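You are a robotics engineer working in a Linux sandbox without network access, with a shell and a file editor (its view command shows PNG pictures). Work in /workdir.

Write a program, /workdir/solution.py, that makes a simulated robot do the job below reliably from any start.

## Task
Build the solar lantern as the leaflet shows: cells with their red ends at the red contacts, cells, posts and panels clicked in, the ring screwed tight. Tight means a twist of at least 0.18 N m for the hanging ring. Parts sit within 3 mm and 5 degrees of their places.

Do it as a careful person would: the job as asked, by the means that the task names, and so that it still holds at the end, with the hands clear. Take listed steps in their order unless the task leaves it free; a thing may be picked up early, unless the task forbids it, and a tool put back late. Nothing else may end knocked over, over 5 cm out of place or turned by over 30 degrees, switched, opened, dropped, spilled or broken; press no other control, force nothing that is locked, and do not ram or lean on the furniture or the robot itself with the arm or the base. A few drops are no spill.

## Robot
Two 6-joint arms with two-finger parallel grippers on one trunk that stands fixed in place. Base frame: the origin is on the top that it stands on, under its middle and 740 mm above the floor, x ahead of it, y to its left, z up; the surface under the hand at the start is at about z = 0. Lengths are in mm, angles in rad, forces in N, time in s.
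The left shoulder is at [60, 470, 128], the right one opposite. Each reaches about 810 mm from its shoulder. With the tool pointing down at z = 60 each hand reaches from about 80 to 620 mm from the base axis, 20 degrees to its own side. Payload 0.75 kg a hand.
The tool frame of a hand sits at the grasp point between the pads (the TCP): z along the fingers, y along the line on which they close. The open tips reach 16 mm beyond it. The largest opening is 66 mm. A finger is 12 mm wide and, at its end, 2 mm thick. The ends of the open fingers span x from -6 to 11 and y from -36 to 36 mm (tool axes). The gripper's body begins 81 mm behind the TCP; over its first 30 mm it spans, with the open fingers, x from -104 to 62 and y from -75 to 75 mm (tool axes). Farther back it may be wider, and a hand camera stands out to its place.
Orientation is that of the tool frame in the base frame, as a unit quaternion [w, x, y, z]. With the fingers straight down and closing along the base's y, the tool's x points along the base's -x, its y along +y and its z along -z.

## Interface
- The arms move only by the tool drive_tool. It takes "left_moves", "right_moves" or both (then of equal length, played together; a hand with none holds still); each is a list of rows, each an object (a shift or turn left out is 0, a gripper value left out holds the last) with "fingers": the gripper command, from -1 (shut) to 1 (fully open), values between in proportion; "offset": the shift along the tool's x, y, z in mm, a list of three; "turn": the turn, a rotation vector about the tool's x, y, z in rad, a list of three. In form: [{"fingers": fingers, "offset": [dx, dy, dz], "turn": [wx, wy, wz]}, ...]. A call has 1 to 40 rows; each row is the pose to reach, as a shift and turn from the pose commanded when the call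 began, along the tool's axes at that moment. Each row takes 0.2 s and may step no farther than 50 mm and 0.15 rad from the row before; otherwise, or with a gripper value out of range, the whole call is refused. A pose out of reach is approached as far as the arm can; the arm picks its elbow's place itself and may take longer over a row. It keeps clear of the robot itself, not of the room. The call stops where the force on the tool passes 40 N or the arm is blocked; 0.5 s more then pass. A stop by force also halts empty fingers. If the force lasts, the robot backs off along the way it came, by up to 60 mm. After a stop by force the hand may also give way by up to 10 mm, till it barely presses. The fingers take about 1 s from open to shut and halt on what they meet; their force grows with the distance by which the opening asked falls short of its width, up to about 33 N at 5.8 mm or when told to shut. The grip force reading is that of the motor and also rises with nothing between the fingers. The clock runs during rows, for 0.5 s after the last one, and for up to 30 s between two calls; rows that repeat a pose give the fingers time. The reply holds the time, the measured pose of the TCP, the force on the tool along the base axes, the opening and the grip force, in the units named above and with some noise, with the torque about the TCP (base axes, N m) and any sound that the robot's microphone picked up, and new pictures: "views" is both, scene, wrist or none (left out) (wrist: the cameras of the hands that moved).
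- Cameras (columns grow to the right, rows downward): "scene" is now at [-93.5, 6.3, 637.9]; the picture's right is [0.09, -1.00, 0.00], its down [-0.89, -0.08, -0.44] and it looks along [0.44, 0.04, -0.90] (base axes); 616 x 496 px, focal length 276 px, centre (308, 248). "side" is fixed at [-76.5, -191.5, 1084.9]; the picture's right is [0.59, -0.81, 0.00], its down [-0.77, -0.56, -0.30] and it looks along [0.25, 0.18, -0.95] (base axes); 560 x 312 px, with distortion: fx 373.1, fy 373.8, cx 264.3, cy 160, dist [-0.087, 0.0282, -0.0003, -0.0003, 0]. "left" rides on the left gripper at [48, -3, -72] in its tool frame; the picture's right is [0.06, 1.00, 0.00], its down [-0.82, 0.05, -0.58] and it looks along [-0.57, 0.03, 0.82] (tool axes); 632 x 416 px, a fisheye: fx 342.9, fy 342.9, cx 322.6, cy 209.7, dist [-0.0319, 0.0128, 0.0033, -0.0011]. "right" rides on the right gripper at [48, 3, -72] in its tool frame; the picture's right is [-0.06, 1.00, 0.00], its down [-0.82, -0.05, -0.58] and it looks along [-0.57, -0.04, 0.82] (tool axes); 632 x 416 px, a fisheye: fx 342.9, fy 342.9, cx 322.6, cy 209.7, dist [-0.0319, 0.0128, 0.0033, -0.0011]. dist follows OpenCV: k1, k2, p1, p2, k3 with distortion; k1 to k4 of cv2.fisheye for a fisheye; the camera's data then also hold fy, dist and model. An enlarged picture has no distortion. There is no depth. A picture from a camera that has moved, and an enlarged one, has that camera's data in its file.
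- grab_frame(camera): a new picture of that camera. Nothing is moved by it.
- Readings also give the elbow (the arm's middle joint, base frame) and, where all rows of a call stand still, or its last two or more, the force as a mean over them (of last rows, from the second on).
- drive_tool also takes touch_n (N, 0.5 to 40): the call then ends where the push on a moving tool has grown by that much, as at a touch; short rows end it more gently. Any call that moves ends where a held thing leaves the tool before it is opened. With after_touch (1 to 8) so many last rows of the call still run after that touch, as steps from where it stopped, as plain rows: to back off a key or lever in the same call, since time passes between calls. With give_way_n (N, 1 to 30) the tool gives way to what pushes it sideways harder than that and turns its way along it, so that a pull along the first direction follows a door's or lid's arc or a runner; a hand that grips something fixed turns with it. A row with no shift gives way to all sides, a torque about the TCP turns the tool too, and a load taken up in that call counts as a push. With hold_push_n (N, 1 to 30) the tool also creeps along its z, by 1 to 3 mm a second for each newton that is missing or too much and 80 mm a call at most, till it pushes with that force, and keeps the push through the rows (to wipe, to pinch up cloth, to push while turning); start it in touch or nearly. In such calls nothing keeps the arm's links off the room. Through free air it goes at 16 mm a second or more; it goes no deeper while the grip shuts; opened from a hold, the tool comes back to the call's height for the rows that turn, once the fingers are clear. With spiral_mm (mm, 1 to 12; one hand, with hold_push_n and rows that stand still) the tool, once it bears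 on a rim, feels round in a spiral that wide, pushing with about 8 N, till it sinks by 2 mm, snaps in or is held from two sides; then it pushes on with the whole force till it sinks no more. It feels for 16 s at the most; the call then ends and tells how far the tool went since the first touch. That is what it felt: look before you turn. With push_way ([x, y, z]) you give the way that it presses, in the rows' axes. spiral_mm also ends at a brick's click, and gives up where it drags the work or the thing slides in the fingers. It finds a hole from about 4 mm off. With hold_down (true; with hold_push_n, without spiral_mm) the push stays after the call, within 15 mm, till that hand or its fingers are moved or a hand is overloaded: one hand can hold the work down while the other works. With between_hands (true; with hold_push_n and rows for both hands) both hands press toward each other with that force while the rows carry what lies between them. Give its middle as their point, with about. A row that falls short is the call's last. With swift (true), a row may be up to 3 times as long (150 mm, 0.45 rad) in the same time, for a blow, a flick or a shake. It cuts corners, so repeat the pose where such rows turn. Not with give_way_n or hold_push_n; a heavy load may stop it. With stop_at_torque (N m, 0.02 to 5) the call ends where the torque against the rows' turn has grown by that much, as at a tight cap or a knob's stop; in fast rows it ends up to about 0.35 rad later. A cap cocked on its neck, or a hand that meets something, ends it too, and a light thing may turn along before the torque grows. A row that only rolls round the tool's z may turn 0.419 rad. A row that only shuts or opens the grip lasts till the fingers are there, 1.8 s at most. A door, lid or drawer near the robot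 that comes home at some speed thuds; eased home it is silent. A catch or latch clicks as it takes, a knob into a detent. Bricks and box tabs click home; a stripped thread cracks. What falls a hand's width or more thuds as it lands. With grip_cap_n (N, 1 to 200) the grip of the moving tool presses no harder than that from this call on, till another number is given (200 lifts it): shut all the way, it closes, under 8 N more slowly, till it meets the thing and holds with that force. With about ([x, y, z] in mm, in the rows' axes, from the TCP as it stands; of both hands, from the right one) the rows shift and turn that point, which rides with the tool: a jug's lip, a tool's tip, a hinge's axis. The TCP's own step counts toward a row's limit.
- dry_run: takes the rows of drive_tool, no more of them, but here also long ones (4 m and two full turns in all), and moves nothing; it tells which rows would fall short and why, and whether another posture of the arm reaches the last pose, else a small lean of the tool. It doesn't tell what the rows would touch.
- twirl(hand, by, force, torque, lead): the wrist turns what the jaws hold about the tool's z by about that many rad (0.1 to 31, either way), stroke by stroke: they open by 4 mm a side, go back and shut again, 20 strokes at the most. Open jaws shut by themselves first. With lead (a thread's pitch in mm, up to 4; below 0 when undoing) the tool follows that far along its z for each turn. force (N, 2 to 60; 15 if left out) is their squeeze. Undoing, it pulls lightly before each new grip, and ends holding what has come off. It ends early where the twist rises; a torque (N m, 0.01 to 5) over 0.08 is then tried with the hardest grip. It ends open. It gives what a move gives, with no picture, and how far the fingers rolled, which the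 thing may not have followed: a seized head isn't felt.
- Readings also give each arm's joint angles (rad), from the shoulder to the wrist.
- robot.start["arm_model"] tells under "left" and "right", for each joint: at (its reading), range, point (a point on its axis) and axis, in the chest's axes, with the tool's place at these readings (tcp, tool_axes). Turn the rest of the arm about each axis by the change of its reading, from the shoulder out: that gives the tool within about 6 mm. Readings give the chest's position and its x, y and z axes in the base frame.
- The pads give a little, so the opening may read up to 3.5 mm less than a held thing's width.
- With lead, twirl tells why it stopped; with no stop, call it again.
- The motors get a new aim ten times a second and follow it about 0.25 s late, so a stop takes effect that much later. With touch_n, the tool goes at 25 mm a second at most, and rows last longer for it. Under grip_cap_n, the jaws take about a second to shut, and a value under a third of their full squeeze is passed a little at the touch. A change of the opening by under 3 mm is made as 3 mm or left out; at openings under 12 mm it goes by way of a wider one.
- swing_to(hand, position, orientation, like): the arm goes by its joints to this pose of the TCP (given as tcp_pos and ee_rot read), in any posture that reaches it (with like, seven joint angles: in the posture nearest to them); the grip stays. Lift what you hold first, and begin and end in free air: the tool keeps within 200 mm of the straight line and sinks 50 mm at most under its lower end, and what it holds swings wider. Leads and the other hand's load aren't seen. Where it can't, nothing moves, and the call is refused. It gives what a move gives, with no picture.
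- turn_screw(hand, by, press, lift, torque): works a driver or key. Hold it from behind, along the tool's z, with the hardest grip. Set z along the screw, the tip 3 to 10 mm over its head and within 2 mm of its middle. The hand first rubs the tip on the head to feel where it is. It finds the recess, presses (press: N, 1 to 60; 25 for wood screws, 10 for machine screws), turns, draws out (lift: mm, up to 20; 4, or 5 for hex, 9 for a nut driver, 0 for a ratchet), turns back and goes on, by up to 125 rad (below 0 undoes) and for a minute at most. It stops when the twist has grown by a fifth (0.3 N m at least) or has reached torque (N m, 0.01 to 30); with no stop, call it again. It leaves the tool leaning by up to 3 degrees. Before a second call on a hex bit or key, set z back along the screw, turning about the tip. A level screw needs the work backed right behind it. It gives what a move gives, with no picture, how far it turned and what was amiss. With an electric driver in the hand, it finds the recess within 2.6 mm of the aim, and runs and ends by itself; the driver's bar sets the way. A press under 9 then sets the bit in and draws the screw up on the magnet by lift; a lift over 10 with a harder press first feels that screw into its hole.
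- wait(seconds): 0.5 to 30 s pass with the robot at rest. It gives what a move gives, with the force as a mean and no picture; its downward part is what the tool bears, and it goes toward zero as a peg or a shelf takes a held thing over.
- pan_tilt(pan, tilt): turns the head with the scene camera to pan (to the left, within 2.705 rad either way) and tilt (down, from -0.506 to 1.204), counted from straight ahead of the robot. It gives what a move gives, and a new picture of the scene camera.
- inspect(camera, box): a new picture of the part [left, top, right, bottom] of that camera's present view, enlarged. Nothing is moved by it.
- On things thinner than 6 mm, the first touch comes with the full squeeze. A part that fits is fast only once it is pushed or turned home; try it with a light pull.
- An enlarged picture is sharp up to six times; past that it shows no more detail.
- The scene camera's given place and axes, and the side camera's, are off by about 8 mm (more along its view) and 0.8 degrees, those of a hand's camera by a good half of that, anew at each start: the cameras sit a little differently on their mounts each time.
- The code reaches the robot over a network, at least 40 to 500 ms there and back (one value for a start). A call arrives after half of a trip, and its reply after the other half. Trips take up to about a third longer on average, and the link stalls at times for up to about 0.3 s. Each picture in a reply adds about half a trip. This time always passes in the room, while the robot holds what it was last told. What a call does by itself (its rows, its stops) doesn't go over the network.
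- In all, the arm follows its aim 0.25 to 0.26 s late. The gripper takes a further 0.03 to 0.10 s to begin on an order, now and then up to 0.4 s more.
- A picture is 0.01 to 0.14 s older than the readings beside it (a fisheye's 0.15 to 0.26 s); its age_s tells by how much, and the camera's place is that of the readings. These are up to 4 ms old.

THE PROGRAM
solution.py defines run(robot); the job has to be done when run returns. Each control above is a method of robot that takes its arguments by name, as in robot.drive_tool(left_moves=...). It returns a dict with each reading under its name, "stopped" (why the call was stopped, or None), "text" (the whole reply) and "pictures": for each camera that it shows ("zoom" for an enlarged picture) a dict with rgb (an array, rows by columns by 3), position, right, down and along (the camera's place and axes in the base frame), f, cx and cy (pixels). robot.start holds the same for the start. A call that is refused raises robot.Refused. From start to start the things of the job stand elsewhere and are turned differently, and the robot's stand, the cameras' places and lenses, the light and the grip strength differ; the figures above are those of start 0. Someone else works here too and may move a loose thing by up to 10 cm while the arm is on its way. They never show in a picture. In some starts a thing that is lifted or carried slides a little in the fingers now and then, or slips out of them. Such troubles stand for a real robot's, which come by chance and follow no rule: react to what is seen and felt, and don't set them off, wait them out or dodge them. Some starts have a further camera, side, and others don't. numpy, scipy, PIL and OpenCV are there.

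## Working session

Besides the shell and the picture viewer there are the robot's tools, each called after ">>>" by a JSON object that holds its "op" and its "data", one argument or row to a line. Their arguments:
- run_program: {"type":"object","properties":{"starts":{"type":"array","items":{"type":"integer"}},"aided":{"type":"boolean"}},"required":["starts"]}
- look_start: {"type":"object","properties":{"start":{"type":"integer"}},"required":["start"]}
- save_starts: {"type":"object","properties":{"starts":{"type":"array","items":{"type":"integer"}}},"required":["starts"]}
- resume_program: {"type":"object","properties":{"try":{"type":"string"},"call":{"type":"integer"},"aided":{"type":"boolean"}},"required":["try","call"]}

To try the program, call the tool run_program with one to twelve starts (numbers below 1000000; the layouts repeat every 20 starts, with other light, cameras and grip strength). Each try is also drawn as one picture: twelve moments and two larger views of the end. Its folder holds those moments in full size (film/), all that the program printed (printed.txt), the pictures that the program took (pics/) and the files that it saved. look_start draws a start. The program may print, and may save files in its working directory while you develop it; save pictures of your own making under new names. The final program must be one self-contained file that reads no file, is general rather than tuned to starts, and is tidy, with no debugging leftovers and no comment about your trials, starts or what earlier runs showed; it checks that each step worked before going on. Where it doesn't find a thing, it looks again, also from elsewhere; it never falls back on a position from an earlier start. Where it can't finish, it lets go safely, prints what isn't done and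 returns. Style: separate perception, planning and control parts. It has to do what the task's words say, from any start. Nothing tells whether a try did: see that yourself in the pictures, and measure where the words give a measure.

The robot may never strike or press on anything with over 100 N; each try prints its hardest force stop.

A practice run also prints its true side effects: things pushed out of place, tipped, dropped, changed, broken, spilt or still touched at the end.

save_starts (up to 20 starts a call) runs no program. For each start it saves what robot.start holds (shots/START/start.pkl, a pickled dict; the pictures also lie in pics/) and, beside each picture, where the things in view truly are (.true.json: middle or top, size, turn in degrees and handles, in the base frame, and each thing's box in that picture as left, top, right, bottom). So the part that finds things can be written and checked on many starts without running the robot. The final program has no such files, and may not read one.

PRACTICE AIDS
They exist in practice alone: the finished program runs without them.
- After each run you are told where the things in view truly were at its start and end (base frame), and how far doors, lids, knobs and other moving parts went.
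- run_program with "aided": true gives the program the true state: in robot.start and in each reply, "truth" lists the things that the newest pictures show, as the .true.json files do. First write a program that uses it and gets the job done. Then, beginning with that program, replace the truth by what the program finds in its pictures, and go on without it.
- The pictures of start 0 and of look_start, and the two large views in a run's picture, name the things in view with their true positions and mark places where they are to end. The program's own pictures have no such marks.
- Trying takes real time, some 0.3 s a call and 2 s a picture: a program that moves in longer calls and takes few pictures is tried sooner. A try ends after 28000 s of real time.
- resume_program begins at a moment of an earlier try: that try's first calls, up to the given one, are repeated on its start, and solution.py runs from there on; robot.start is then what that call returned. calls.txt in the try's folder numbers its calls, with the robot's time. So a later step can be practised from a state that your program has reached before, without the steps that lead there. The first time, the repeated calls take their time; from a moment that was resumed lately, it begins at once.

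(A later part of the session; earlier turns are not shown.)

```bash
cd /workdir; cat src/b_kit.py; cat src/f_arm.py
```

```text
# ---------------------------------------------------------------- the kit's parts and the gripper

# Red, green, blue of a face turned up, and how freely its look may vary.
PAINTS = {
    "table": (112, 120, 126, 1.6), "room": (140, 140, 135, 2.5), "slate": (85, 97, 108, 1.0),
    "green": (46, 138, 73, 1.3), "white": (208, 213, 212, 1.0), "hole": (75, 78, 78, 1.4),
    "yellow": (220, 208, 25, 1.2), "ochre": (130, 120, 15, 1.4), "gold": (205, 170, 40, 1.2),
    "red": (205, 50, 48, 1.2), "teal": (55, 165, 170, 1.2), "black": (42, 42, 41, 1.0),
    "frost": (250, 255, 255, 1.2), "grey": (150, 158, 156, 1.2), "paper": (225, 222, 210, 1.2),
    "mirror": (175, 175, 172, 1.3), "steel": (150, 155, 152, 2.0), "thread": (205, 203, 203, 1.6),
    "rust": (170, 75, 50, 1.8), "solar": (62, 55, 72, 1.6), "groove": (22, 22, 22, 1.0),
    "casing": (62, 60, 58, 1.0),
}
SIDES = (-1, 1)
ROD_TOP = 160.0
FINGERTIP = np.array([2.0, 0.0, 16.0])
PINCH = Pose([2.0, 0.0, 10.0])
WIDEST = 66.0
MAST = Pose([22, 0, 0], rot_y(-13))


def taper(lower, upper, paint, **options):
    return Solid(oblong(*lower), oblong(*upper), paint, **options)


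def spot(radius, z, paint):
    return drum(radius, (z, z + 0.05), paint, corners=20, rims=(False, True))


def base_shape():
    solids = [block(both(56), both(46), (0, 5), "green"),
              drum(3, (3, 145), "steel", corners=16, rims=(False, False)),
              drum(3, (145, ROD_TOP - 1.2), "thread", corners=16, rims=(False, False)),
              drum(3, (ROD_TOP - 1.2, ROD_TOP), "thread", 2, corners=16, rims=(False, True)),
              block(both(11), (-48, -46), (9, 19), "black", seen=False)]
    for s in SIDES:
        end, side = (s * 56, s * 52.9), (s * 46, s * 42.9)
        solids += [block(end, both(46), (0, 25.7), "green"), block(both(56), side, (0, 25.7), "green"),
                   taper((end, both(46), 25.7), ((s * 56, s * 53.9), both(46), 27.1), "green"),
                   taper((both(56), side, 25.7), (both(56), (s * 46, s * 43.9), 27.1), "green")]
        for y in (-21, 21):
            xs, ys = (s * 33.2, s * 34.8), (y - 7, y + 7)
            solids += [block(xs, ys, (5, 18), "rust" if s > 0 else "green"),
                       taper((xs, ys, 18), ((s * 33.75, xs[1]), ys, 19.2), "red" if s > 0 else "frost")]
            solids += [block((s * 23, s * 25), (y + t * 9.5, y + t * 12.5), (5, 17), "green") for t in SIDES]
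    return Shape(solids)


def cell_shape():
    lying = Pose(R=rot_y(90))
    return Shape([drum(9, (-32.5, 24.3), "teal", at=lying), drum(9, (24.3, 31.3), "red", at=lying)])


def deck_shape():
    sockets = [block(both(4.4), both(4.4), (16, 16.05), "hole", at=flat(s * 46, t * 36), rims=(False, True))
               for s in SIDES for t in SIDES]
    return Shape([block(both(56), both(46), (4, 16), "white"), drum(13, (16, 28), "white"), spot(3.7, 28, "hole"),
                  block(both(52), both(42), (0, 4), "white", seen=False)] + sockets)


def column_shape():
    strips = [block((10, 12.6), both(2.2), (7.5, 49), "gold", at=flat(0, 0, 0, a)) for a in range(0, 360, 45)]
    return Shape([drum(12, (0, 56), "grey"), spot(3.9, 56, "hole")] + strips)


def cone_shape():
    return Shape([drum(23, (0, 13.9), "slate", rims=(False, False)),
                  drum(23, (13.9, 14), "mirror", rims=(False, True)), spot(3.7, 14, "black")])


def post_shape():
    solids = [block(both(3), both(3), (8, 93), "groove"), block(both(4), both(4), (0, 8), "black")]
    for s in SIDES:
        for t in SIDES:
            rib = (s * 1.9, s * 6), (t * 1.9, t * 6)
            solids += [block(*rib, (8, 90), "black"),
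                       taper((*rib, 90), ((s * 3.55, s * 6), (t * 3.55, t * 6), 93), "black")]
    return Shape(solids)


def pane_shape(width):
    full, blunt = (both(width / 2), both(1.5)), (both(width / 2 - 0.75), both(0.75))
    return Shape([block(*full, (3, 80), "frost"), taper((*full, 80), (*blunt, 83), "frost", smooth=True, rims=(False, "soft")),
                  taper((*blunt, 0), (*full, 3), "frost", smooth=True, rims=("soft", False))], rack=24)


def roof_shape():
    return Shape([block(both(60), both(50), (5.5, 10.6), "yellow"), drum(13, (10.6, 23), "yellow"), spot(3.7, 23, "ochre")])


def seal_shape():
    return Shape([drum(11, (0, 8), "red"), spot(3.7, 8, "hole")])


def ring_shape():
    section = circle(4, 0, 12) + [14.9, 0, 0]
    turns = [section @ rot_y(a).T + [0, 0, 31.3] for a in np.linspace(0, 360, 19)]
    hoop = [Solid(a, b, "black", smooth=True, rims=(False, False)) for a, b in zip(turns, turns[1:])]
    return Shape(hoop + [drum(11, (0, 14), "black")])


def panel_shape():
    return Shape([block(both(45), both(13), (0, 5), "solar")])


def leaflet_shape():
    return Shape([block((0, 2), both(214), (0, 296), "paper", at=Pose(R=rot_y(35)))])


def foot_shape():
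    return Shape([drum(110, (0, 11), "casing", corners=8, at=flat(0, 0, 0, 22.5)),
                  drum(68, (11, 80), "casing", corners=16), drum(58, (80, 160), "casing", corners=12),
                  block((-190, -70), both(55), (0, 70), "casing")])


def mast_shape():
    return Shape([drum(48, (0, 12), "grey", at=Pose(MAST.p), corners=12), block(both(20), both(20), (0, 450), "casing", at=MAST)])


def finger_shape(side):
    def section(back, xs):
        return oblong(xs, (side * 0.07 * back, side * (1.3 + 0.38 * back)), FINGERTIP[2] - back)

    tip, middle, knuckle = section(0, (-3.1, 7.0)), section(34, (-13, 14.8)), section(60, (-27, 31))
    return Shape([Solid(tip, middle, "black", rims=(True, False)), Solid(middle, knuckle, "black", seen=False),
                  block((-27, 31), (side * 4, side * 26), (-44, -77), "black", seen=False)])


def palm_shape():
    boxes = [(both(22), both(75), (-77, -110)), (both(30), both(30), (-110, -215)),
             ((-50, -107), both(22), (-103, -152))]
    bracket = taper(((-20, -22), both(12), -81), ((-20, -90), both(12), -106), "black", seen=False)
    return Shape([block(*box, "black", seen=False) for box in boxes] + [bracket])


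def lens_shape():
    return Shape([block(both(9), both(9), (-17, 0), "black", seen=False)])


def hand_down(yaw, tilt=0.0):
    """Fingers down, the camera on the side named by yaw, the wrist leaning that way by tilt."""
    return rot_z(yaw) @ rot_y(tilt) @ rot_x(180)


def grip(x, z, yaw=0.0, tilt=0.0):
    """The tool's pose in a part's frame: fingertips at height z, and x along yaw from its middle."""
    R = hand_down(yaw, tilt)
    return Pose(rot_z(yaw) @ [x, 0, z] - R @ FINGERTIP, R)


def turns(step):
    return [rot_z(a) for a in np.arange(0, 360, step)]


def leaning(x, z, tilts, yaws=(0,)):
    """Grips x off a part's middle, on either side, with the wrist leaning outward and the lowest fingertip corner at z."""
    return [grip(s * x, z + 5 * np.sin(np.radians(tilt)), yaw, s * tilt)
            for yaw in yaws for tilt in tilts for s in (SIDES if x or tilt else (1,))]


def lying(height, middle, turns):
    """Poses of a toppled part, whose axis has its middle at some height over the work top or a tray."""
    return [Pose([0, 0, height + 4], R) @ Pose([0, 0, -middle]) for R in turns]


@dataclass(eq=False)
class Kind:
    name: str
    shape: Shape
    key: str            # the paint by which it is spotted
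    period: float       # it looks the same after a turn by so many degrees; 0 if it is round
    rest: float         # height of its frame as it waits on a tray
    width: float = 0.0  # across the grip
    grips: list = field(default_factory=list)
    alike: tuple = ()   # turns in its own frame that make no difference to the build
    entry: float = 0.0  # height over its seat at which it first meets the lantern
    marks: tuple = ()   # the kinds of part by which its seat is sighted
    click: float = 0.0  # the hardest push, in N, that its click fit may take; 0 if it has none
    hover: float = 10.0  # height over its entry from which it is sighted
    spare: list = field(default_factory=list)   # grips for where the usual ones won't do
    falls: list = field(default_factory=list)   # its poses when it has toppled
    match: float = 0.42     # how well a picture has to match it for it to count as found
    swing: float = 1.0      # how prone it is to swing between the fingers
    wobble: float = 0.0     # by how many degrees it may lean about its length as it waits
    stand: float = 0.0  # height of its frame on the bare work top; None if it would topple there


LEAFLET = Kind("leaflet", leaflet_shape(), "paper", 180, 12)
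BASE = Kind("base", base_shape(), "green", 360, 1, 6, leaning(0, 144, (0, 20), range(0, 180, 45)), turns(360), stand=1)
CELL = Kind("cell", cell_shape(), "teal", 360, 20, 18, leaning(10, -4.5, [23], (0, 180)),
            [rot_x(a) for a in (0, -4, 4)], 14, [BASE], click=34, stand=9)
DECK = Kind("deck", deck_shape(), "white", 180, 8, 26, [grip(-2, 19.5, yaw, 29) for yaw in range(0, 360, 30)],
            turns(180), ROD_TOP - 27, [BASE])
COLUMN = Kind("LED column", column_shape(), "gold", 45, 8, 25, leaning(0, 36, (0, 12)), turns(45), ROD_TOP - 51, [BASE, DECK],
              spare=leaning(-4, 26, (40, 50)), falls=lying(12, 28, [rot_y(90)]))
CONE = Kind("mirror cone", cone_shape(), "mirror", 0, 8, 46, leaning(0, 3, (0, 12)), turns(30), ROD_TOP - 107, [BASE, DECK, COLUMN])
POST = Kind("post", post_shape(), "black", 90, 9, 12, leaning(0, 73, (0, 12)), turns(90), 8, [DECK], click=22, hover=22,
            spare=leaning(-1, 52, (40, 50)), falls=lying(6, 46, [rot_y(90), rot_y(-90)]))
PANE = dict(alike=turns(180), entry=85, marks=[DECK, POST], match=0.74, wobble=2, stand=None)
WIDE_PANE = Kind("wide pane", pane_shape(85), "frost", 180, 8, 3,
                 [grip(x, 69, 0, tilt) for x, tilt in ((0, 8), (0, 15), (12, 0), (24, -8))], **PANE)
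NARROW_PANE = Kind("narrow pane", pane_shape(65), "frost", 180, 8, 3,
                   [grip(x, 60, 0, tilt) for x, tilt in ((0, 0), (0, 15), (14, -8))], **PANE)
PANES = (WIDE_PANE, NARROW_PANE)
ROOF = Kind("roof", roof_shape(), "yellow", 180, 8, 26, leaning(0, 12, (0, 12), range(0, 180, 30)), turns(180),
            ROD_TOP - 118.2, [BASE, DECK, POST])
SEAL = Kind("seal", seal_shape(), "red", 0, 8, 22, leaning(0, 2, (0, 15)), turns(30), ROD_TOP - 141.2, [BASE, ROOF], swing=0.05)
RING = Kind("ring", ring_shape(), "black", 180, 8, 8, [grip(2, 24)], turns(180), ROD_TOP - 153.2, [BASE, ROOF, SEAL],
            spare=leaning(0, 34, (15, 22)) + [flat(s * 14.9, 0) @ side for s in SIDES for side in leaning(-2, 26, [45], [90])],
            falls=lying(11.2, 14, [rot_x(102), rot_x(-102)]))
PANEL = Kind("solar panel", panel_shape(), "solar", 180, 16, 26, leaning(30, 1, (0, 10, 20)) + leaning(38, 1, (0, 10)),
             turns(180), 2, [ROOF], click=34)

# The leaflet's steps: each part and its seat in the base's frame.
STEPS = ([(CELL, flat(0, y, 14.6)) for y in (21, -21)]
         + [(DECK, flat(0, 0, 23)), (COLUMN, flat(0, 0, 51)), (CONE, flat(0, 0, 107))]
         + [(POST, flat(s * 46, t * 36, 30.6)) for s in (1, -1) for t in (1, -1)]
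         + [(WIDE_PANE, flat(0, t * 36, 39)) for t in (1, -1)]
         + [(NARROW_PANE, flat(s * 46, 0, 39, 90)) for s in (1, -1)]
         + [(ROOF, flat(0, 0, 118.2)), (SEAL, flat(0, 0, 141.2)), (RING, flat(0, 0, 154))]
         + [(PANEL, flat(0, y, 128.8)) for y in (31, -31)])


# ---------------------------------------------------------------- control

STIFFNESS = np.array([43.0, 265.0, 227.0, 78.0, 37.0, 17.0])    # N m per rad
DRAG = np.array([4.5, 0.3, 0.3, 2.0, 1.3, 3.7]) / 1000          # rad of lag from friction without load
DROOP = np.array([0, 0, 0, 0, -0.002, 0])                       # rad by which a freed joint rests off its aim
SHOULDER = np.eye(6)[1]
NOTCH = 0.0008                                                  # half a step of a motor, in rad


class Setback(Exception):
    """Something did not go as planned."""


class Link:
    """Calls the robot, and keeps the hands' models abreast of its readings."""

    def __init__(self, robot):
        self.robot = robot
        self.hands = [Hand(side, robot.start) for side in ("left", "right")]
        self.snaps = self.pops = 0      # how often a click fit has been heard to take, and to let go
        self.reply = robot.start

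    @property
    def clicks(self):
        return self.snaps - self.pops

    def call(self, name, **arguments):
        try:
            reply = getattr(self.robot, name)(**arguments)
        except self.robot.Refused as refusal:
            raise Setback(f"{name} was refused: {refusal}") from refusal
        sounds = " ".join(line for line in reply["text"].splitlines() if line.startswith("heard"))
        self.snaps, self.pops = self.snaps + sounds.count("snap"), self.pops + sounds.count("pop")
        if "left_tcp_pos" in reply:
            self.reply = reply
            for hand in self.hands:
                angles = np.array(reply[f"{hand.side}_joint angles"])[JOINTS]
                hand.update(hand.chain.sharpened(angles, reply[f"{hand.side}_tcp_pos"]), reply[f"{hand.side}_grip_width"])
        return reply


class Arm:
    """Drives one soft arm, aiming each joint ahead of its goal by what weight and friction cost it."""

    def __init__(self, link, hand):
        self.link, self.hand, self.chain = link, hand, hand.chain
        self.way = np.ones(6)
        self.bias, self.droop = np.zeros((2, 6)), DROOP
        self.aim = hand.q - self.chain.weight(hand.q) / STIFFNESS
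        self.in_step = False

    def lag(self, q, way):
        sag = self.chain.weight(q) / STIFFNESS
        return sag - way * (DRAG + 0.56 * np.abs(sag)) + np.where(way > 0, *self.bias)

    def neutral(self, step=0.0):
        """The aim that bears just the arm's weight, where it is or a step further on."""
        q = self.hand.q + step
        return q - self.chain.weight(q) / STIFFNESS - self.droop

    def learn(self, miss, gain):
        """Correct the lag, for the way each joint went last, by how far it has come to rest beyond its goal."""
        self.bias = np.clip(self.bias + gain * np.clip(miss, -0.008, 0.008) * [self.way > 0, self.way < 0], -0.02, 0.02)

    def driven(self, step, joints, push=0.0):
        """The aim for a step or a push, in which only these joints are driven through their friction."""
        moving = np.isin(range(6), joints) & (np.abs(step + push) > NOTCH / 2)
        self.way = np.where(moving, np.sign(step + push), self.way)
        q = self.hand.q + step
        return np.where(moving, q - self.lag(q, self.way), self.neutral(step)) + push

    def synchronise(self):
        """After a stop the commanded pose is uncertain; in free air, command it outright."""
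        if not self.in_step:
            aim = self.neutral()
            pose = self.chain.pose(aim)
            *xyz, w = Rotation.from_matrix(pose.R).as_quat().tolist()
            like = np.insert(aim, 2, 0.0).tolist()
            with contextlib.suppress(Setback):
                self.link.call("swing_to", hand=self.hand.side, position=pose.p.tolist(), orientation=[w, *xyz], like=like)
                self.aim, self.in_step = aim, True

    def send(self, aims):
        """Play a list of joint aims, one a row."""
        while aims:
            origin, rows = self.chain.pose(self.aim), []
            for aim in aims[:40]:
                twist = origin.twist_to(self.chain.pose(aim))
                if np.linalg.norm(twist[3:]) > 2.9:
                    break
                rows.append({"offset": twist[:3].tolist(), "turn": twist[3:].tolist()})
            reply = self.link.call("drive_tool", **{f"{self.hand.side}_moves": rows})
            self.aim, aims = aims[len(rows) - 1], aims[len(rows):]
            stopped, load = reply["stopped"] or ("at the end of its reach" * ("out of reach" in reply["text"])), self.hand.load
            if stopped:
                self.aim, self.in_step = self.hand.q, False
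            if load and ("left the tool" in stopped or self.hand.width < max(load.kind.width - 5.5, 0.5)):
                self.hand.drop()
                raise Setback(f"the {load.kind.name} slipped out of the fingers")
            if stopped:
                raise Setback(f"the arm was {stopped}")

    def spaced(self, aims, pace):
        """Fill in aims so that no step is longer than pace."""
        filled = [self.aim]
        for aim in aims:
            count = int(stride(self.chain.pose(filled[-1]), self.chain.pose(aim)) / pace) + 1
            filled += list(np.linspace(filled[-1], aim, count + 1)[1:])
        return filled[1:]

    def follow(self, path, pace, free=True):
        """Go along a list of postures, easing in and out. In free air the misses teach the lag."""
        poses = [self.chain.pose(q) for q in path]
        lengths = np.cumsum([0] + [stride(a, b) + 1e-6 for a, b in zip(poses, poses[1:])])
        marks, step = [0.0], 0.0
        while marks[-1] < lengths[-1]:
            step = min(pace, 2 * step + 4, 0.45 * (lengths[-1] - marks[-1]) + 0.8)
            marks.append(marks[-1] + step)
        postures = np.array([np.interp(marks[1:], lengths, angles) for angles in np.transpose(path)]).T
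        sent, driven, aims = self.hand.q, np.zeros(6, bool), [self.neutral()]
        for q in postures:
            moving = (np.abs(q - sent) > NOTCH) | (driven & ((q - sent) * self.way > 0))
            self.way = np.where(moving, np.sign(q - sent), self.way)
            sent, driven = np.where(moving, q, sent), driven | moving
            aims.append(np.where(moving, q - self.lag(q, self.way), aims[-1]))
        self.send(self.spaced(aims[1:], 29.0) + aims[-1:])
        if free:
            self.learn((self.hand.q - sent) * driven, 0.35)

    def slide(self, goal, pace=10.0, free=True):
        """Move the tool straight to a pose."""
        self.synchronise()
        path = straight(self.hand, self.hand.q, goal)
        if path is None or self.hand.leeway(path[-1]) < -0.05:
            raise Setback("a pose is out of reach")
        self.follow(path, pace, free)

    def travel(self, room, goal):
        self.synchronise()
        route = plan_route(self.hand, room, goal)
        if route is None:
            raise Setback("there is no free route")
        self.go(route)

    def go(self, route):
        self.synchronise()
        self.follow(route, 20.0 if self.hand.load else 26.0)

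    def attempt(self, route):
        """Try a route with an empty hand. Returns whether it got to the end."""
        with contextlib.suppress(Setback):
            self.go(route)
            return True
        return False

    def settle(self, goal, point, tolerance=1.3):
        """Bring the tool to a pose, judged at a point that is given in its frame."""
        for _ in range(3):
            if np.linalg.norm(self.hand.tool.pose(point) - goal(point)) < tolerance and gap(self.hand.tool.pose, goal)[1] < 0.7:
                break
            self.slide(goal)

    def motion(self, point):
        """How a point, given in the tool's frame, shifts and turns with each joint."""
        return self.chain.jacobian(self.hand.q + self.hand.offsets, self.hand.tool.pose(point))

    def hover(self, goal, point, height):
        """Go to where a dip by the shoulder takes the tool to a pose, and a point that rides with it so far down."""
        q = self.hand.joints_for(goal, self.hand.q)
        if q is None:
            raise Setback("a pose is out of reach")
        self.settle(self.hand.pose_at(q + SHOULDER * height / self.motion(point)[2, 1]), point)

    def dip(self, goal, point, height):
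        """Lower a point by the shoulder, to some height over its goal, and steer it there with the wrist.

        While the shoulder moves, the wrist's joints are shaken free of their friction and settle close to their aims."""
        pose, J, step = self.hand.tool.pose, self.motion(point), np.zeros(6)
        miss = np.r_[goal(point) - pose(point), rotvec(goal.R @ pose.R.T)[2]]
        step[[1, 3, 4, 5]] = np.linalg.solve(J[[0, 1, 2, 5]][:, [1, 3, 4, 5]], miss)
        step += SHOULDER * height / J[2, 1]
        wanted, aim = self.hand.q + step, self.driven(step, [1, 5])
        self.send(self.spaced([aim], 8.0) + [aim])
        if height > 0:
            self.droop = self.droop + [0, 0, 0, 0.5, 0.5, 0] * np.clip(self.hand.q - wanted, -0.008, 0.008)

    def press(self, force, point, sideways=(0, 0)):
        """Push down at a point, given in the tool's frame, and keep pushing. Only the shoulder goes along.

        Returns the force as it reads."""
        aim = self.driven(np.zeros(6), [1], np.r_[sideways, -force] @ self.motion(point)[:3] / 1000 / STIFFNESS)
        self.send(self.spaced([aim], 3.0) + [aim] * 2)
        return np.linalg.norm(self.link.reply[f"{self.hand.side}_force"])

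    def relax(self):
        """Take the force off the tool without moving it."""
        self.send(self.spaced([self.neutral()], 6.0))

    def roll_left(self):
        """How much farther the tool can turn about its own axis."""
        return self.chain.limits[5, 1] - 0.2 - self.chain.handedness * self.hand.q[5]

    def roll(self, angle, pause=0):
        """Turn the tool about its own axis. Returns the twist on it, read after a pause of so many rows."""
        aim = self.aim + np.eye(6)[5] * angle * self.chain.handedness
        self.send(self.spaced([aim], 50.0) + [aim] * pause)
        return -self.hand.tool.pose.R[:, 2] @ self.link.reply[f"{self.hand.side}_torque"]

    def jaws(self, width):
        command = float(np.clip(2 * width / WIDEST - 1, -1, 1))
        self.link.call("drive_tool", **{f"{self.hand.side}_moves": [{"fingers": command}]})
        return self.hand.width
```

```bash
cd /workdir; cat lg.sh; cat z_dev.py; cat x_job.py; ls runs | tail -20
```

```text
#!/bin/bash
# lg.sh RUN FROM [TO]
sed -n "/=== STEP $2 /,/=== STEP ${3:-99} /p" /workdir/runs/$1*/log.txt | sed 's/; scene.*//; s/  */ /g; s/ [0-9]*s\]/]/; s/\[ /[/g; s/ Room//; s/refine/R/' | grep -v "${4:-XXXX}" | cut -c1-${W:-200}
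import pickle,io,os,time,base64,zlib,traceback,types
from PIL import Image
np.set_printoptions(precision=2,suppress=True,linewidth=220)
class DEV: quiet=0; calls=0; n=0; depth=0; link=None; truth=None; snaps=True; t0=time.time(); keep=False
def LOG(*a):
    t=DEV.link.reply.get('clock',0) if DEV.link else 0
    with open('log.txt','a') as f: print(f'[{DEV.calls} {t:.0f}s]'+' '*DEV.depth,*a,file=f)
def tw(t): return ' '.join(f'{x:.1f}' for x in t[:3])+' |'+' '.join(f'{x:.1f}' for x in np.degrees(t[3:6]))
def ps(p): return f'({p.p[0]:.1f},{p.p[1]:.1f},{p.p[2]:.1f} y{p.yaw:.1f} l{p.lean:.1f})'
def nm(b):
    if hasattr(b,'kind'): return b.kind.name
    for h in (DEV.link.hands if DEV.link else []):
        if b is h.tool: return h.side+'.tool'
        if b is h.camera: return h.side+'.cam'
        if b is h.pinch: return 'pinch'
        if b in h.fingers: return 'finger'
    return 'scene' if b.shape is None else 'body'
def SNAP(view,bodies,others,label=''):
    DEV.n+=1
    if not DEV.snaps: return DEV.n
    os.makedirs('o',exist_ok=True)
    im=np.clip(view.rgb,0,255).astype(np.uint8).copy()
    for b in bodies:
        o=Outline(view,b,others,5)
        if not len(o): continue
        o.search(3); w=o.match(1.4)[1]
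        for p,x in zip(o.pixels,w): cv2.circle(im,(int(p[0]*16),int(p[1]*16)),14,(0,0,255) if x>.5 else (255,0,255),-1,cv2.LINE_AA,4)
    cv2.putText(im,f'{DEV.n} c{DEV.calls} {label}',(4,18),0,.6,(255,128,0),2)
    Image.fromarray(im).save(f'o/{DEV.n:04d}.jpg',quality=88); return DEV.n
def report(fit,sights,what):
    ns=[SNAP(v,bs,fit.others,what) for v,bs in sights[-2:]]
    bodies=list(dict.fromkeys(b for _,bs in sights for b in bs))
    sup=', '.join(f'{nm(b)} {fit.support([b])[0]:.2f}/{fit.support([b])[1]:.0f}' for b in bodies)
    LOG(what,ns,sup,';','; '.join(f'{nm(n)} {tw(d)}' for n,d in zip(fit.nodes,fit.drift().reshape(-1,6))))
def hush(fn,after=None):
    def w(*a,**k):
        DEV.quiet+=1
        try: r=fn(*a,**k)
        finally: DEV.quiet-=1
        if after and not DEV.quiet: after(r,*a,**k)
        return r
    return w
Fit.refine=hush(Fit.refine,lambda r,s,sights,*a,**k:report(s,sights,'refine'))
Fit.acquire=hush(Fit.acquire,lambda r,s,v,bs,*a,**k:report(s,[(v,bs)],'acquire'))
find_parts=hush(find_parts,lambda r,vs,kinds,others,*a,**k:LOG('found',len(r),'of',len(kinds),[SNAP(v,r,others+r,'find') for v in vs],'; '.join(nm(p)+ps(p.pose) for p in r)))
_call=Link.call
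def call(self,name,**k):
    DEV.link=self; r=_call(self,name,**k); DEV.calls+=1
    if r.get('truth'): DEV.truth=r['truth']
    extra=[l for l in r['text'].split('\n') if l and not l.startswith(('left_','right_','chest','head','clock','taken')) and 'joints allow' not in l and 'cy of its own' not in l]
    if r.get('stopped') or extra: LOG('CALL',name,r.get('stopped'),extra)
    return r
Link.call=call
def fmt(x):
    if isinstance(x,Pose): return ps(x)
    if isinstance(x,Body): return nm(x)
    if isinstance(x,Hand): return x.side
    if isinstance(x,Kind): return x.name
    if isinstance(x,(float,np.floating)): return f'{x:.2f}'
    if isinstance(x,(list,tuple)): return '['+','.join(fmt(y) for y in x[:6])+']'
    if isinstance(x,(np.ndarray,int,str,bool,np.bool_)) or x is None: return str(x)
    return type(x).__name__
def trace(cls,name,after=None):
    fn=getattr(cls,name)
    def w(self,*a,**k):
        head=' '.join([name,*[fmt(x) for x in a if not isinstance(x,np.ndarray)]])
        if cls is not Arm: LOG('>',head)
        DEV.depth+=1
        try: r=fn(self,*a,**k)
        except Setback as e: LOG('!',name,e); raise
        finally: DEV.depth-=1
        x=after(self,r,*a,**k) if after else None
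        if r is not None or x: LOG('<',head if cls is Arm else name,'' if r is None else fmt(r),x or '')
        return r
    setattr(cls,name,w)
def _persist(o):
    if isinstance(o,type) and globals().get(o.__name__) is o and o.__module__==Pose.__module__: return ('g',o.__name__)
    if isinstance(o,Kind): return ('g',next(n for n,v in globals().items() if v is o))
    if isinstance(o,Shape):
        for n,v in globals().items():
            if isinstance(v,Kind) and v.shape is o: return ('s',n)
    if DEV.link and o is DEV.link.robot: return ('r',)
def SAVE(name,obj):
    with open(name,'wb') as f:
        p=pickle.Pickler(f); p.persistent_id=_persist; p.dump(obj)
def LOAD(data,robot=None):
    u=pickle.Unpickler(io.BytesIO(data)); u.persistent_load=lambda i: robot if i[0]=='r' else globals()[i[1]] if i[0]=='g' else globals()[i[1]].shape
    return u.load()
def _slim(self):
    rgb=np.clip(self.rgb if getattr(self,'keep',0) else self.rgb[:8,:8],0,255).astype(np.uint8); f=io.BytesIO(); Image.fromarray(rgb).save(f,'JPEG',quality=97,subsampling=0)
    return dict(vars(self),gradients={},halved=None,smooth=None,rgb=f.getvalue())
def _fat(self,d):
    vars(self).update(d); self.rgb=np.array(Image.open(io.BytesIO(self.rgb)) if isinstance(self.rgb,bytes) else self.rgb).astype(np.float32); self.smooth=cv2.GaussianBlur(self.rgb,(0,0),0.7)
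View.__getstate__=_slim; View.__setstate__=_fat
Link.__getstate__=lambda s: dict(vars(s),reply={k:v for k,v in s.reply.items() if k!='pictures'})
def TRUTH(parts):
    T=DEV.truth or []; T=T['things'] if isinstance(T,dict) else T; out=[]
    for p in parts:
        c=[x for x in T if p.kind.name.split()[-1].lower() in x['name'].lower()]
        if c:
            x=min(c,key=lambda x:np.linalg.norm(p.centre-x['centre'])); out.append(f"{nm(p)} {p.centre-x['centre']} y{wrap(p.pose.yaw-x['yaw'],p.kind.period or 1):.1f}")
    LOG('truth:','; '.join(out))
def _st(s):
    h=s.hand; r=s.link.reply; x=f"F{np.array(r[h.side+'_force'])} w{h.width:.1f}"
    return x+(f' load{ps(DEV.bench.base.pose.inv()@h.load.pose)}' if h.load and DEV.bench.base and DEV.bench.base is not h.load and abs(h.load.pose.p[1])<140 else '')
def _miss(s,goal): return 'miss '+str(s.hand.tool.pose.p-goal.p)+str(np.degrees(rotvec(s.hand.tool.pose.R@goal.R.T)))+' '+_st(s)
trace(Arm,'travel',lambda s,r,room,goal:_miss(s,goal))
trace(Arm,'slide',lambda s,r,goal,*a,**k:_miss(s,goal))
trace(Arm,'dip',lambda s,r,goal,point,h:f'miss {s.hand.tool.pose(point)-goal(point)} droop{s.droop[3:5]*1e3} '+_st(s))
for n in('press','relax','roll'): trace(Arm,n,lambda s,r,*a,**k:_st(s))
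for n in list(vars(Builder)):
    if not n.startswith('_') and n not in ('build','rise','tight','clicks_due','draw_out','stand_lantern','over','height'): trace(Builder,n)
for n in ('locate','check_grip','check_pane','find_lantern','survey','search'): trace(Bench,n)
_solve=Calibration.solve
def solve(s):
    r=_solve(s); DEV.cal=r; return r
Calibration.solve=solve
confirm=hush(confirm,lambda r,v,p,*a,**k:LOG('confirm',nm(p),f'{r:.2f}'))
_track=Bench.track; _merit=Fit.merit
def merit(s,view):
    DEV.sups.append((s,s.support(view=view),s.drift()[:6])); return _merit(s,view)
DEV.sups=[]; Fit.merit=merit
def KEEP(name,bench,views,*a):
    os.makedirs('k',exist_ok=True)
    for v in views: v.keep=True
    SAVE(f'k/{DEV.calls:04d}_{name}.pkl',(bench,*a))
    for v in views: v.keep=False
def track(s,views,bodies,frame,*a,**k):
    KEEP('track_'+nm(bodies[0]).split()[-1],s,views,views,bodies,frame,*a)
    before=frame.local; DEV.sups=[]; DEV.quiet+=1
    try: r=_track(s,views,bodies,frame,*a,**k)
    finally: DEV.quiet-=1
    hs={}
    for f,c,d in DEV.sups: hs.setdefault(f,[]).append(f'{c[0]:.2f}/{c[1]:.0f}')
    LOG('track',nm(bodies[0]),[SNAP(v,bodies,s.everything(),'track') for v in views],' | '.join(' '.join(h) for h in hs.values()),'WIDE' if r!=DEV.sups[0][1][0] else '','=>',tw(before.twist_to(frame.local)))
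    return r
Bench.track=track
_fl=Bench.fit_lantern
def fit_lantern(s,sights,play,free):
    if free: KEEP('sight',s,[v for v,_ in sights],sights,play,free)
    return _fl(s,sights,play,free)
Bench.fit_lantern=fit_lantern
def TT(*names):
    T=DEV.truth or []; T=T['things'] if isinstance(T,dict) else T; B=[x for x in T if 'base' in x['name']]
    if not B: return
    B=flat(*B[0]['centre'][:2],0,B[0]['yaw']); f=lambda x:B.inv()(x['centre'])[:2]
    LOG('TRUE base',ps(B),'; '.join(f"{x['name']} {f(x).round(0)} z{x['foot_top_z'][0]} y{wrap(x['yaw']-B.yaw):.0f} t{x['tilt']}" for x in T if names[0] in x['name'] and np.abs(f(x)).max()<60))
STATE=None; STOP=18
class Stop(Exception): pass
_install,_recover,_prepare=Builder.install,Builder.recover,Bench.prepare
def install(job,kind,seat):
    if not job.setbacks: SAVE(f'state{job.done}.pkl',(job,DEV.calls))
    if job.done>=STOP: raise Stop
    LOG('=== STEP',job.done,'call',DEV.calls,'real',round(time.time()-DEV.t0),'setbacks',job.setbacks)
    _install(job,kind,seat); LOG('clicks',job.bench.link.clicks); TT(kind.name.split()[-1].lower())
def recover(job):
    SAVE(f'state{job.done}r{job.setbacks}.pkl',(job,DEV.calls)); LOG(f'=== STEP {job.done}r{job.setbacks} call',DEV.calls); _recover(job)
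def prepare(b,n):
    try: _prepare(b,n)
    finally: LOG('cal',getattr(DEV,'cal',None))
    TRUTH(b.parts)
Builder.install,Builder.recover,Bench.prepare=install,recover,prepare
def run(robot):
    if STATE: job,DEV.calls=LOAD(zlib.decompress(base64.b85decode(STATE)),robot); DEV.bench=job.bench; DEV.link=job.bench.link
    else: DEV.bench=Bench(robot); job=Builder(DEV.bench)
    try:
        job.build(); job.finish(); job.bench.scene.view(corners_of(job.bench.lantern())); TT('')
    except Stop: pass
    except Exception: LOG(traceback.format_exc()); print(traceback.format_exc()[-400:])
    print('done',job.done,'unheard',job.unheard); LOG('end call',DEV.calls,'real',round(time.time()-DEV.t0))
031_start35
031_start38
031_start39
032_start27
033_start27
034_start27
035_start27
036_start27
037_start27
037_start34
037_start35
037_start38
038_start40
038_start41
038_start42
038_start43
038_start44
038_start45
038_start46
038_start47
```

```bash
cd /workdir; cat src/e_kin.py
```

```text
# ---------------------------------------------------------------- planning: kinematics

JOINTS = [0, 1, 3, 4, 5, 6]
ELBOW_LIMIT = -548.0    # a wall stands to the right of the work top


class Chain:
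    """An arm's six joints as its motors reckon them."""

    def __init__(self, model, chest):
        self.zero = np.array(model["at"])[JOINTS]
        self.limits = np.array(model["range"])[JOINTS]
        self.points = np.array(model["point"])[JOINTS] + chest
        self.axes = unit(np.array(model["axis"])[JOINTS])
        self.tip = Pose(np.add(model["tcp"], chest), from_axes(*model["tool_axes"]))
        self.handedness = np.sign(self.axes[5] @ self.tip.R[:, 2])     # of the last joint, about the tool's z

    def walk(self, q):
        """The joints' axes and points, and the tool's pose."""
        R, shift = np.eye(3), np.zeros(3)
        axes, points = np.empty((6, 3)), np.empty((6, 3))
        for i, angle in enumerate(q - self.zero):
            axes[i], points[i] = R @ self.axes[i], R @ self.points[i] + shift
            R = R @ rot(self.axes[i] * angle)
            shift = points[i] - R @ self.points[i]
        return axes, points, Pose(shift, R) @ self.tip

    def pose(self, q):
        return self.walk(q)[2]

    def jacobian(self, q, point):
        """How a point that rides with the tool shifts and turns with each joint."""
        axes, points, _ = self.walk(q)
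        return np.vstack([np.cross(axes, point - points).T, axes.T])

    def sharpened(self, q, tcp):
        """The joints' coarse readings, changed by as little as makes them agree with the tool's finer one."""
        return q + np.linalg.pinv(self.jacobian(q, np.array(tcp))[:3]) @ (tcp - self.pose(q).p)

    def weight(self, q):
        """The torques, in N m, that the arm's own weight puts on its joints."""
        axes, points, tool = self.walk(q)
        torques = np.zeros(6)
        for newtons, place, carriers in ((6.5, points[2], 2), (2.0, points[4], 3), (7.0, tool([-8, 0, -125]), 6)):
            torques[:carriers] -= newtons * np.cross(axes, place - points)[:carriers, 2] / 1000
        return torques

    def seed(self, pose):
        """Joints that reach toward the pose with the elbow up."""
        foot = self.points[0]
        azimuth = [np.arctan2(p[1] - foot[1], p[0] - foot[0]) for p in (pose([0, 0, -200]), self.points[4])]
        waist = self.zero[0] + self.axes[0, 2] * wrap(azimuth[0] - azimuth[1], 2 * np.pi)
        q = np.array([waist, 0, 1.6, 0, 1.5, 0])
        axes, _, tool = self.walk(q)
        between = tool.R.T @ pose.R
        q[5] = np.arctan2(between[1, 0] - between[0, 1], between[0, 0] + between[1, 1]) * (axes[5] @ tool.R[:, 2])
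        return q

    def solve(self, pose, near=None):
        """The joints for a pose, next to near if that is given; None if there are none."""
        q = self.seed(pose) if near is None else np.array(near, float)
        for _ in range(25):
            axes, points, tool = self.walk(q)
            miss = np.r_[(pose.p - tool.p) / 300, rotvec(pose.R @ tool.R.T)]
            if np.abs(miss).max() < 1e-6:
                return q if near is not None else np.r_[q[:5], wrap(q[5], 2 * np.pi)]
            J = np.vstack([np.cross(axes, tool.p - points).T / 300, axes.T])
            step = np.linalg.solve(J.T @ J + 1e-6 * np.eye(6), J.T @ miss)
            q += step * min(1.0, 0.5 / np.abs(step).max())
        return None


class Hand:
    """Where one gripper truly is: its chain, with the joints' offsets that were found by sight."""

    def __init__(self, side, start):
        self.side = side
        self.chain = Chain(start["arm_model"][side], np.array(start["chest position"]))
        self.offsets = np.zeros(6)
        self.q, self.width, self.load = self.chain.zero, WIDEST, None
        self.tool = Body(palm_shape())
        self.mount = self.chain.tip.inv() @ camera_pose(start["pictures"][side])
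        self.camera = Body(lens_shape(), self.mount, self.tool)
        self.fingers = [Body(finger_shape(s), parent=self.tool) for s in SIDES]
        self.pinch = Body(local=PINCH, parent=self.tool)
        self.bodies = [self.tool, self.camera] + self.fingers
        self.update(self.q, WIDEST)

    @property
    def foot(self):
        return self.chain.points[0] * [1, 1, 0]

    @property
    def grip(self):
        """The tool's pose in the frame of the part that it holds."""
        return (self.pinch.local @ self.load.local).inv()

    def update(self, q, width):
        self.q, self.width = q, width
        self.tool.local = self.pose_at(q)
        for s, finger in zip(SIDES, self.fingers):
            finger.local = Pose([0, s * width / 2, 0])

    def drop(self):
        """The load has gone; till it is seen again it is taken to lie below."""
        part, pose = self.load, self.load.pose
        self.load, part.parent, part.local = None, None, flat(*pose.p[:2], part.kind.rest, pose.yaw)

    def pose_at(self, q):
        return self.chain.pose(q + self.offsets)

    def joints_for(self, pose, near=None):
        """The motor angles that put the tool at this pose, or None."""
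        true = self.chain.solve(pose, None if near is None else near + self.offsets)
        return None if true is None else true - self.offsets

    def leeway(self, q):
        """How far, in rad, a posture is from the joints' limits, a straight elbow or wrist, the wall and the mast."""
        if q is None:
            return -1.0
        points, limits = self.chain.walk(q + self.offsets)[1], self.chain.limits
        forearm = np.linspace(points[2], points[4], 5)
        mast = np.linalg.norm(np.cross(forearm - MAST.p, MAST.R[:, 2]), axis=1).min()
        spare = min(points[2][1] - ELBOW_LIMIT, mast - 110)
        return min(*(q - limits[:, 0]), *(limits[:, 1] - q), (q[2] - 0.4) / 3, q[4] - 0.3, spare / 300)

    def reaches(self, pose):
        """Whether the tool can get to a nearby pose."""
        return self.leeway(self.joints_for(pose, self.q)) > -0.04

    def pieces(self, pose, width=None, loaded=True):
        """The shapes and poses of the gripper, and of its load, with the tool at this pose."""
        width = self.width if width is None else width
        pieces = [(self.tool.shape, pose), (self.camera.shape, pose @ self.camera.local)]
        pieces += [(finger.shape, pose @ Pose([0, s * width / 2, 0])) for s, finger in zip(SIDES, self.fingers)]
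        if loaded and self.load:
            pieces.append((self.load.shape, pose @ self.grip.inv()))
        return pieces

    def imagined(self, pose, width, part=None, grip=None):
        """A copy of this hand at another pose, to plan with."""
        ghost = copy.copy(self)
        ghost.q, ghost.width = self.joints_for(pose), width
        ghost.pinch, ghost.load = Body(), part and Body(part.shape, grip.inv())
        return ghost

    def azimuth(self, point):
        """The direction, in degrees, from the shoulder to a point."""
        return np.degrees(np.arctan2(point[1] - self.foot[1], point[0] - self.foot[0]))


# ---------------------------------------------------------------- planning: room, routes and grips

FOOT_RIM = 118.0
WORK_PLACE = np.array([205.0, 25.0, BASE.rest])
SLACK = 2.5     # how far the jaws open to let go
SIDESTEPS = [np.zeros(3)] + [rot_z(a) @ [r, 0, 0] for r in (25, 55, 110) for a in (180, 135, -135, 0, 90, -90, 45, -45)]


class Room:
    """Everything that a hand has to keep clear of."""

    def __init__(self, bodies):
        self.things = [(body.shape, body.pose.inv(), body.centre, body.pose(body.shape.skin)) for body in bodies]

    def clearance(self, pieces, enough=15.0):
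        least = enough
        for shape, pose in pieces:
            corners, centre, into_piece = pose(shape.vertices), pose(shape.centre), pose.inv()
            low, high = corners.min(0) - enough, corners.max(0) + enough
            least = min(least, corners[:, 2].min())
            for other, into_other, middle, skin in self.things:
                if np.linalg.norm(middle - centre) < shape.radius + other.radius + enough:
                    near = skin[((skin > low) & (skin < high)).all(1)]
                    if len(near):
                        least = min(least, shape.clearance(into_piece(near)).min())
                    least = min(least, other.clearance(into_other(corners)).min())
        return least


def stride(a, b):
    """The length of a step between two poses, with a turn counted at 200 mm a radian."""
    distance, angle = gap(a, b)
    return max(distance, 200 * np.radians(angle))


def straight(hand, q, goal):
    """Postures along a straight line from posture q to a pose; None if it leaves the arm's reach."""
    start, path = hand.pose_at(q), [q]
    for share in np.linspace(0, 1, int(stride(start, goal) / 8) + 2)[1:]:
        path.append(hand.joints_for(start.toward(goal, share), path[-1]))
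        if path[-1] is None:
            return None
    return path


def plan_route(hand, room, goal):
    """Postures from the present one to the goal, with as wide a berth as can be had; None if there are none."""
    return next(filter(None, (route_over(hand, room, goal, margin) for margin in (12.0, 7.0, 4.0))), None)


def route_over(hand, room, goal, margin):
    """Up as far as need be, across, and down."""
    ends = [hand.q, hand.joints_for(goal)]
    if hand.leeway(ends[1]) < 0:
        return None
    poses = [hand.pose_at(q) for q in ends]

    def clear(path, wanted):
        return (all(hand.leeway(q) > min(0, hand.leeway(hand.q)) - 0.02 for q in path)
                and all(room.clearance(hand.pieces(hand.pose_at(q))) >= wanted for q in path))

    def climb(q, pose, height):
        least = min(margin, room.clearance(hand.pieces(pose)) - 1.5)
        for aside in SIDESTEPS:
            above = pose.shifted(rot_z(hand.azimuth(pose.p)) @ aside).raised(max(0, height - pose.p[2]))
            if clear([hand.joints_for(above, q)], margin):
                path = straight(hand, q, above)
                if path and clear(path[1:-1], least):
                    return path
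        return None

    lowest = min(pose.p[2] for pose in poses)
    for height in np.arange(lowest, max(lowest + 100, 360), 25):
        up = climb(ends[0], poses[0], height)
        down = up and climb(ends[1], poses[1], height)
        if down:
            count = int(np.abs(down[-1] - up[-1]) @ [30, 25, 20, 12, 12, 7]) + 3
            across = list(np.linspace(up[-1], down[-1], count))
            if clear(across, margin - 1):
                return up + across[1:-1] + down[::-1]
    return None


def ease(hand, room, stations, brush=0.0):
    """How well the hand fits at each (pose, opening) of a list: more is better, below 0 it doesn't.

    It may brush things by so many mm."""
    q, leeway = None, 0.25
    for pose, _ in stations:
        q = hand.joints_for(pose, q)
        leeway = min(leeway, hand.leeway(q))
        if leeway < 0.02 - 0.008 * brush:
            return -1.0
    clearance = brush + min(room.clearance(hand.pieces(pose, width, loaded=False), 8.0) for pose, width in stations)
    return -1.0 if clearance < 0.2 else 1 + np.sqrt(clearance) + 4 * leeway - 0.15 * abs(q[3]) - 0.05 * abs(q[5])


def headroom(room, part):
    """How far a part has to rise to be clear of everything."""
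    return next((h for h in range(0, 160, 10) if room.clearance([(part.shape, part.pose.raised(h))]) > 4), 0)


def way_out(hand, part):
    """The tool's poses that lift a part. One that lies under the rim of the arm's foot is tipped up and drawn out first."""
    tool, skin = hand.tool.pose, part.pose(part.shape.skin)
    reach = np.linalg.norm(skin[:, :2] - hand.foot[:2], axis=1)
    if reach.min() > FOOT_RIM or skin[:, 2].max() > 35:
        return [tool.raised(25)]
    along = unit(part.pose.R[:, 0] * [1, 1, 0])
    along *= np.sign(along @ (part.centre - hand.foot))
    heel = Pose(skin[reach.argmin()])
    turn = np.cross(along, [0, 0, 1]) * 8 / (along @ (tool(FINGERTIP) - heel.p))
    tipped = (heel @ Pose(R=rot(turn)) @ heel.inv() @ tool).raised(2)
    drawn = tipped.shifted(along * (FOOT_RIM - reach.min() + 2))
    return [tipped, drawn, Pose(drawn.p, tool.R).raised(20)]


def backed(pose, distance):
    return pose @ Pose([0, 0, -distance])


def taking(kind, tool):
    """The (pose, opening) pairs that a hand goes through to take a part."""
    wide = min(kind.width + 12, WIDEST)
    return [(tool, wide), (tool.raised(25), kind.width), (backed(tool, 20), wide), (backed(tool, 45), WIDEST)]


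def putting(kind, tool, entry):
    loose = kind.width + SLACK
    return [(tool, loose), (backed(tool, 15), loose), (backed(tool, 40), loose), (tool.raised(entry + kind.hover), kind.width)]


def ranked(hand, room, options, brush=0.0):
    """Those of the (choice, stations) options that fit, as (ease, choice), the easiest first."""
    eased = [(ease(hand, room, stations, brush), choice) for choice, stations in options]
    return sorted([entry for entry in eased if entry[0] >= 0], key=lambda entry: -entry[0])


def ways_to_put(hand, room, kind, grip, place, entry, brush=0.0):
    """The poses in which a part, so gripped, can be put in a place."""
    poses = [place @ Pose(R=R) for R in kind.alike]
    return ranked(hand, room, [(pose, putting(kind, pose @ grip, entry)) for pose in poses], brush)


@dataclass
class Grasp:
    hand: Hand
    grip: Pose      # the tool in the part's frame
    take: Pose      # the turn that relabels the part's frame before it is taken
    put: Pose       # where the part is to end


def plan_grasp(hand, room, part, grips, place, entry):
    """The best way for a hand to take a part and put it in a place, or None."""
    kind, grasps = part.kind, []
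    for grip in grips:
        takes = ranked(hand, room, [(Pose(R=R), taking(kind, part.pose @ Pose(R=R) @ grip)) for R in kind.alike])
        puts = takes and ways_to_put(hand, room, kind, grip, place, entry)
        if puts:
            awkward = 0.02 * (180 - grip.lean) + 0.1 * np.linalg.norm(grip(FINGERTIP)[:2])
            grasps.append((takes[0][0] + puts[0][0] - awkward, Grasp(hand, grip, takes[0][1], puts[0][1])))
    for _, grasp in sorted(grasps, key=lambda entry: -entry[0]):
        lift = max(25, headroom(room, part))
        laden = hand.imagined((part.pose @ grasp.take @ grasp.grip).raised(lift), kind.width, part, grasp.grip)
        if laden.q is not None and plan_route(laden, room, (grasp.put @ grasp.grip).raised(entry + kind.hover)):
            return grasp
    return None


def plan_fitting(hands, room, part, seat):
    """A grasp that takes a part to its seat, or None."""
    nearest = sorted(hands, key=lambda hand: np.linalg.norm(hand.foot - [seat.p, part.pose.p], axis=1).sum())
    kind = part.kind
    grips = kind.spare if part.pose.lean > 45 and kind in (COLUMN, POST) else kind.grips
    return next(filter(None, (plan_grasp(hand, room, part, grips, seat, kind.entry) for hand in nearest)), None)


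def plan_approach(hand, room, seat):
    """The seat, turned so that the part in the hand can be brought to it with the most ease; None if it can't."""
    kind = hand.load.kind
    ways = [wound_back(hand, pose) if kind is RING else pose
            for _, pose in ways_to_put(hand, room, kind, hand.grip, seat, kind.entry, 2.0)]
    return next((pose for pose in ways if plan_route(hand, room, pose.raised(kind.entry + kind.hover) @ hand.grip)), None)


def plan_detour(hands, room, part, seat, spots):
    """A grasp that sets a part down on one of the spots, from where a new grasp takes it to its seat."""
    kind = part.kind
    for spot in spots if kind.stand is not None else ():
        for hand in hands:
            for turn in (0, 35, -35, 90):
                place = flat(*spot, kind.stand, hand.azimuth(spot) + turn)
                grasp = plan_grasp(hand, room, part, kind.grips + kind.spare, place, 0)
                if grasp and plan_fitting(hands, room, Part(kind, grasp.put), seat):
                    return grasp
    return None


def plan_rest(hand, room, spots):
    """A place on one of the spots where the part in the hand can be set down, or None."""
    kind = hand.load.kind
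    for spot in spots:
        place = flat(*spot, kind.stand or 0, hand.load.pose.yaw)
        for _, pose in ways_to_put(hand, room, kind, hand.grip, place, 0, 2.0):
            if plan_route(hand, room, pose.raised(10) @ hand.grip):
                return pose
    return None


def wound_back(hand, place):
    """A round part's place, turned so that the wrist has its whole range left to screw it in."""
    q = hand.joints_for(place @ hand.grip)
    q[5] = -hand.chain.handedness * (hand.chain.limits[5, 1] - 0.2)
    return flat(*place.p, (hand.pose_at(q) @ hand.grip.inv()).yaw)


def plan_push(hand, room, point):
    """The tool's pose that sets the shut fingertips on a point from above, or None."""
    for tilt in (0, 12, 24):
        leans = [rot_z(a) @ rot_y(tilt) @ rot_z(-a) for a in range(0, 360, 45 if tilt else 360)]
        poses = [Pose(point, lean) @ grip(0, 0, hand.azimuth(point) + yaw) for lean in leans for yaw in range(0, 360, 45)]
        for _, pose in ranked(hand, room, [(pose, [(pose.raised(h), 0) for h in (6, 20)]) for pose in poses], -2.5)[:3]:
            if plan_route(hand, room, pose.raised(20)):
                return pose
    return None


def tray_under(parts):
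    """The tray that these parts wait on, taken to be a little wider than they stand."""
    corners = corners_of(parts)
    low, high = corners.min(0) - 20, corners.max(0) + 20
    return Body(Shape([block((low[0], high[0]), (low[1], high[1]), (0, 8), "slate")]))


def berth(points, bodies):
    """How far each point lies from the nearest of the bodies."""
    return np.min([body.shape.clearance(body.pose.inv()(points)) for body in bodies], axis=0)


def bare_spots(kind, bodies):
    """Places on the work top with room to set a part down, those near the robot first."""
    grid = np.array([[x, y, 4.0] for x in range(90, 300, 20) for y in range(-200, 201, 20)])
    reach = np.linalg.norm(kind.shape.vertices[:, :2], axis=1).max()
    return [point[:2] for point in grid[berth(grid, bodies) > max(33, 0.8 * reach + 5)]]


def plan_stand(base, home, bodies):
    """Where the lantern had best stand: toward where both hands work at ease, but close to its home."""
    toward = WORK_PLACE - home.p
    best = home.p + unit(toward) * np.clip(42, np.linalg.norm(toward) - 30, np.linalg.norm(toward))
    footprint = base.shape.skin[base.shape.skin[:, 2] < 5]
    stand = base.pose
    for share in np.linspace(0, 1, 30)[1:]:
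        further = base.pose.shifted((best - base.pose.p) * [share, share, 0])
        if berth(further(footprint), bodies).min() < min(12, berth(stand(footprint), bodies).min()):
            break
        stand = further
    return stand


def gaze(hand, point, yaw, tilt, distance):
    """The tool's pose that shows a point in the camera's free half, just beyond the fingertips."""
    R = hand_down(yaw, tilt)
    return Pose(point - R @ (hand.camera.local.p * [1, 0, 1] + distance * unit([-0.38, 0, 1])), R)
```

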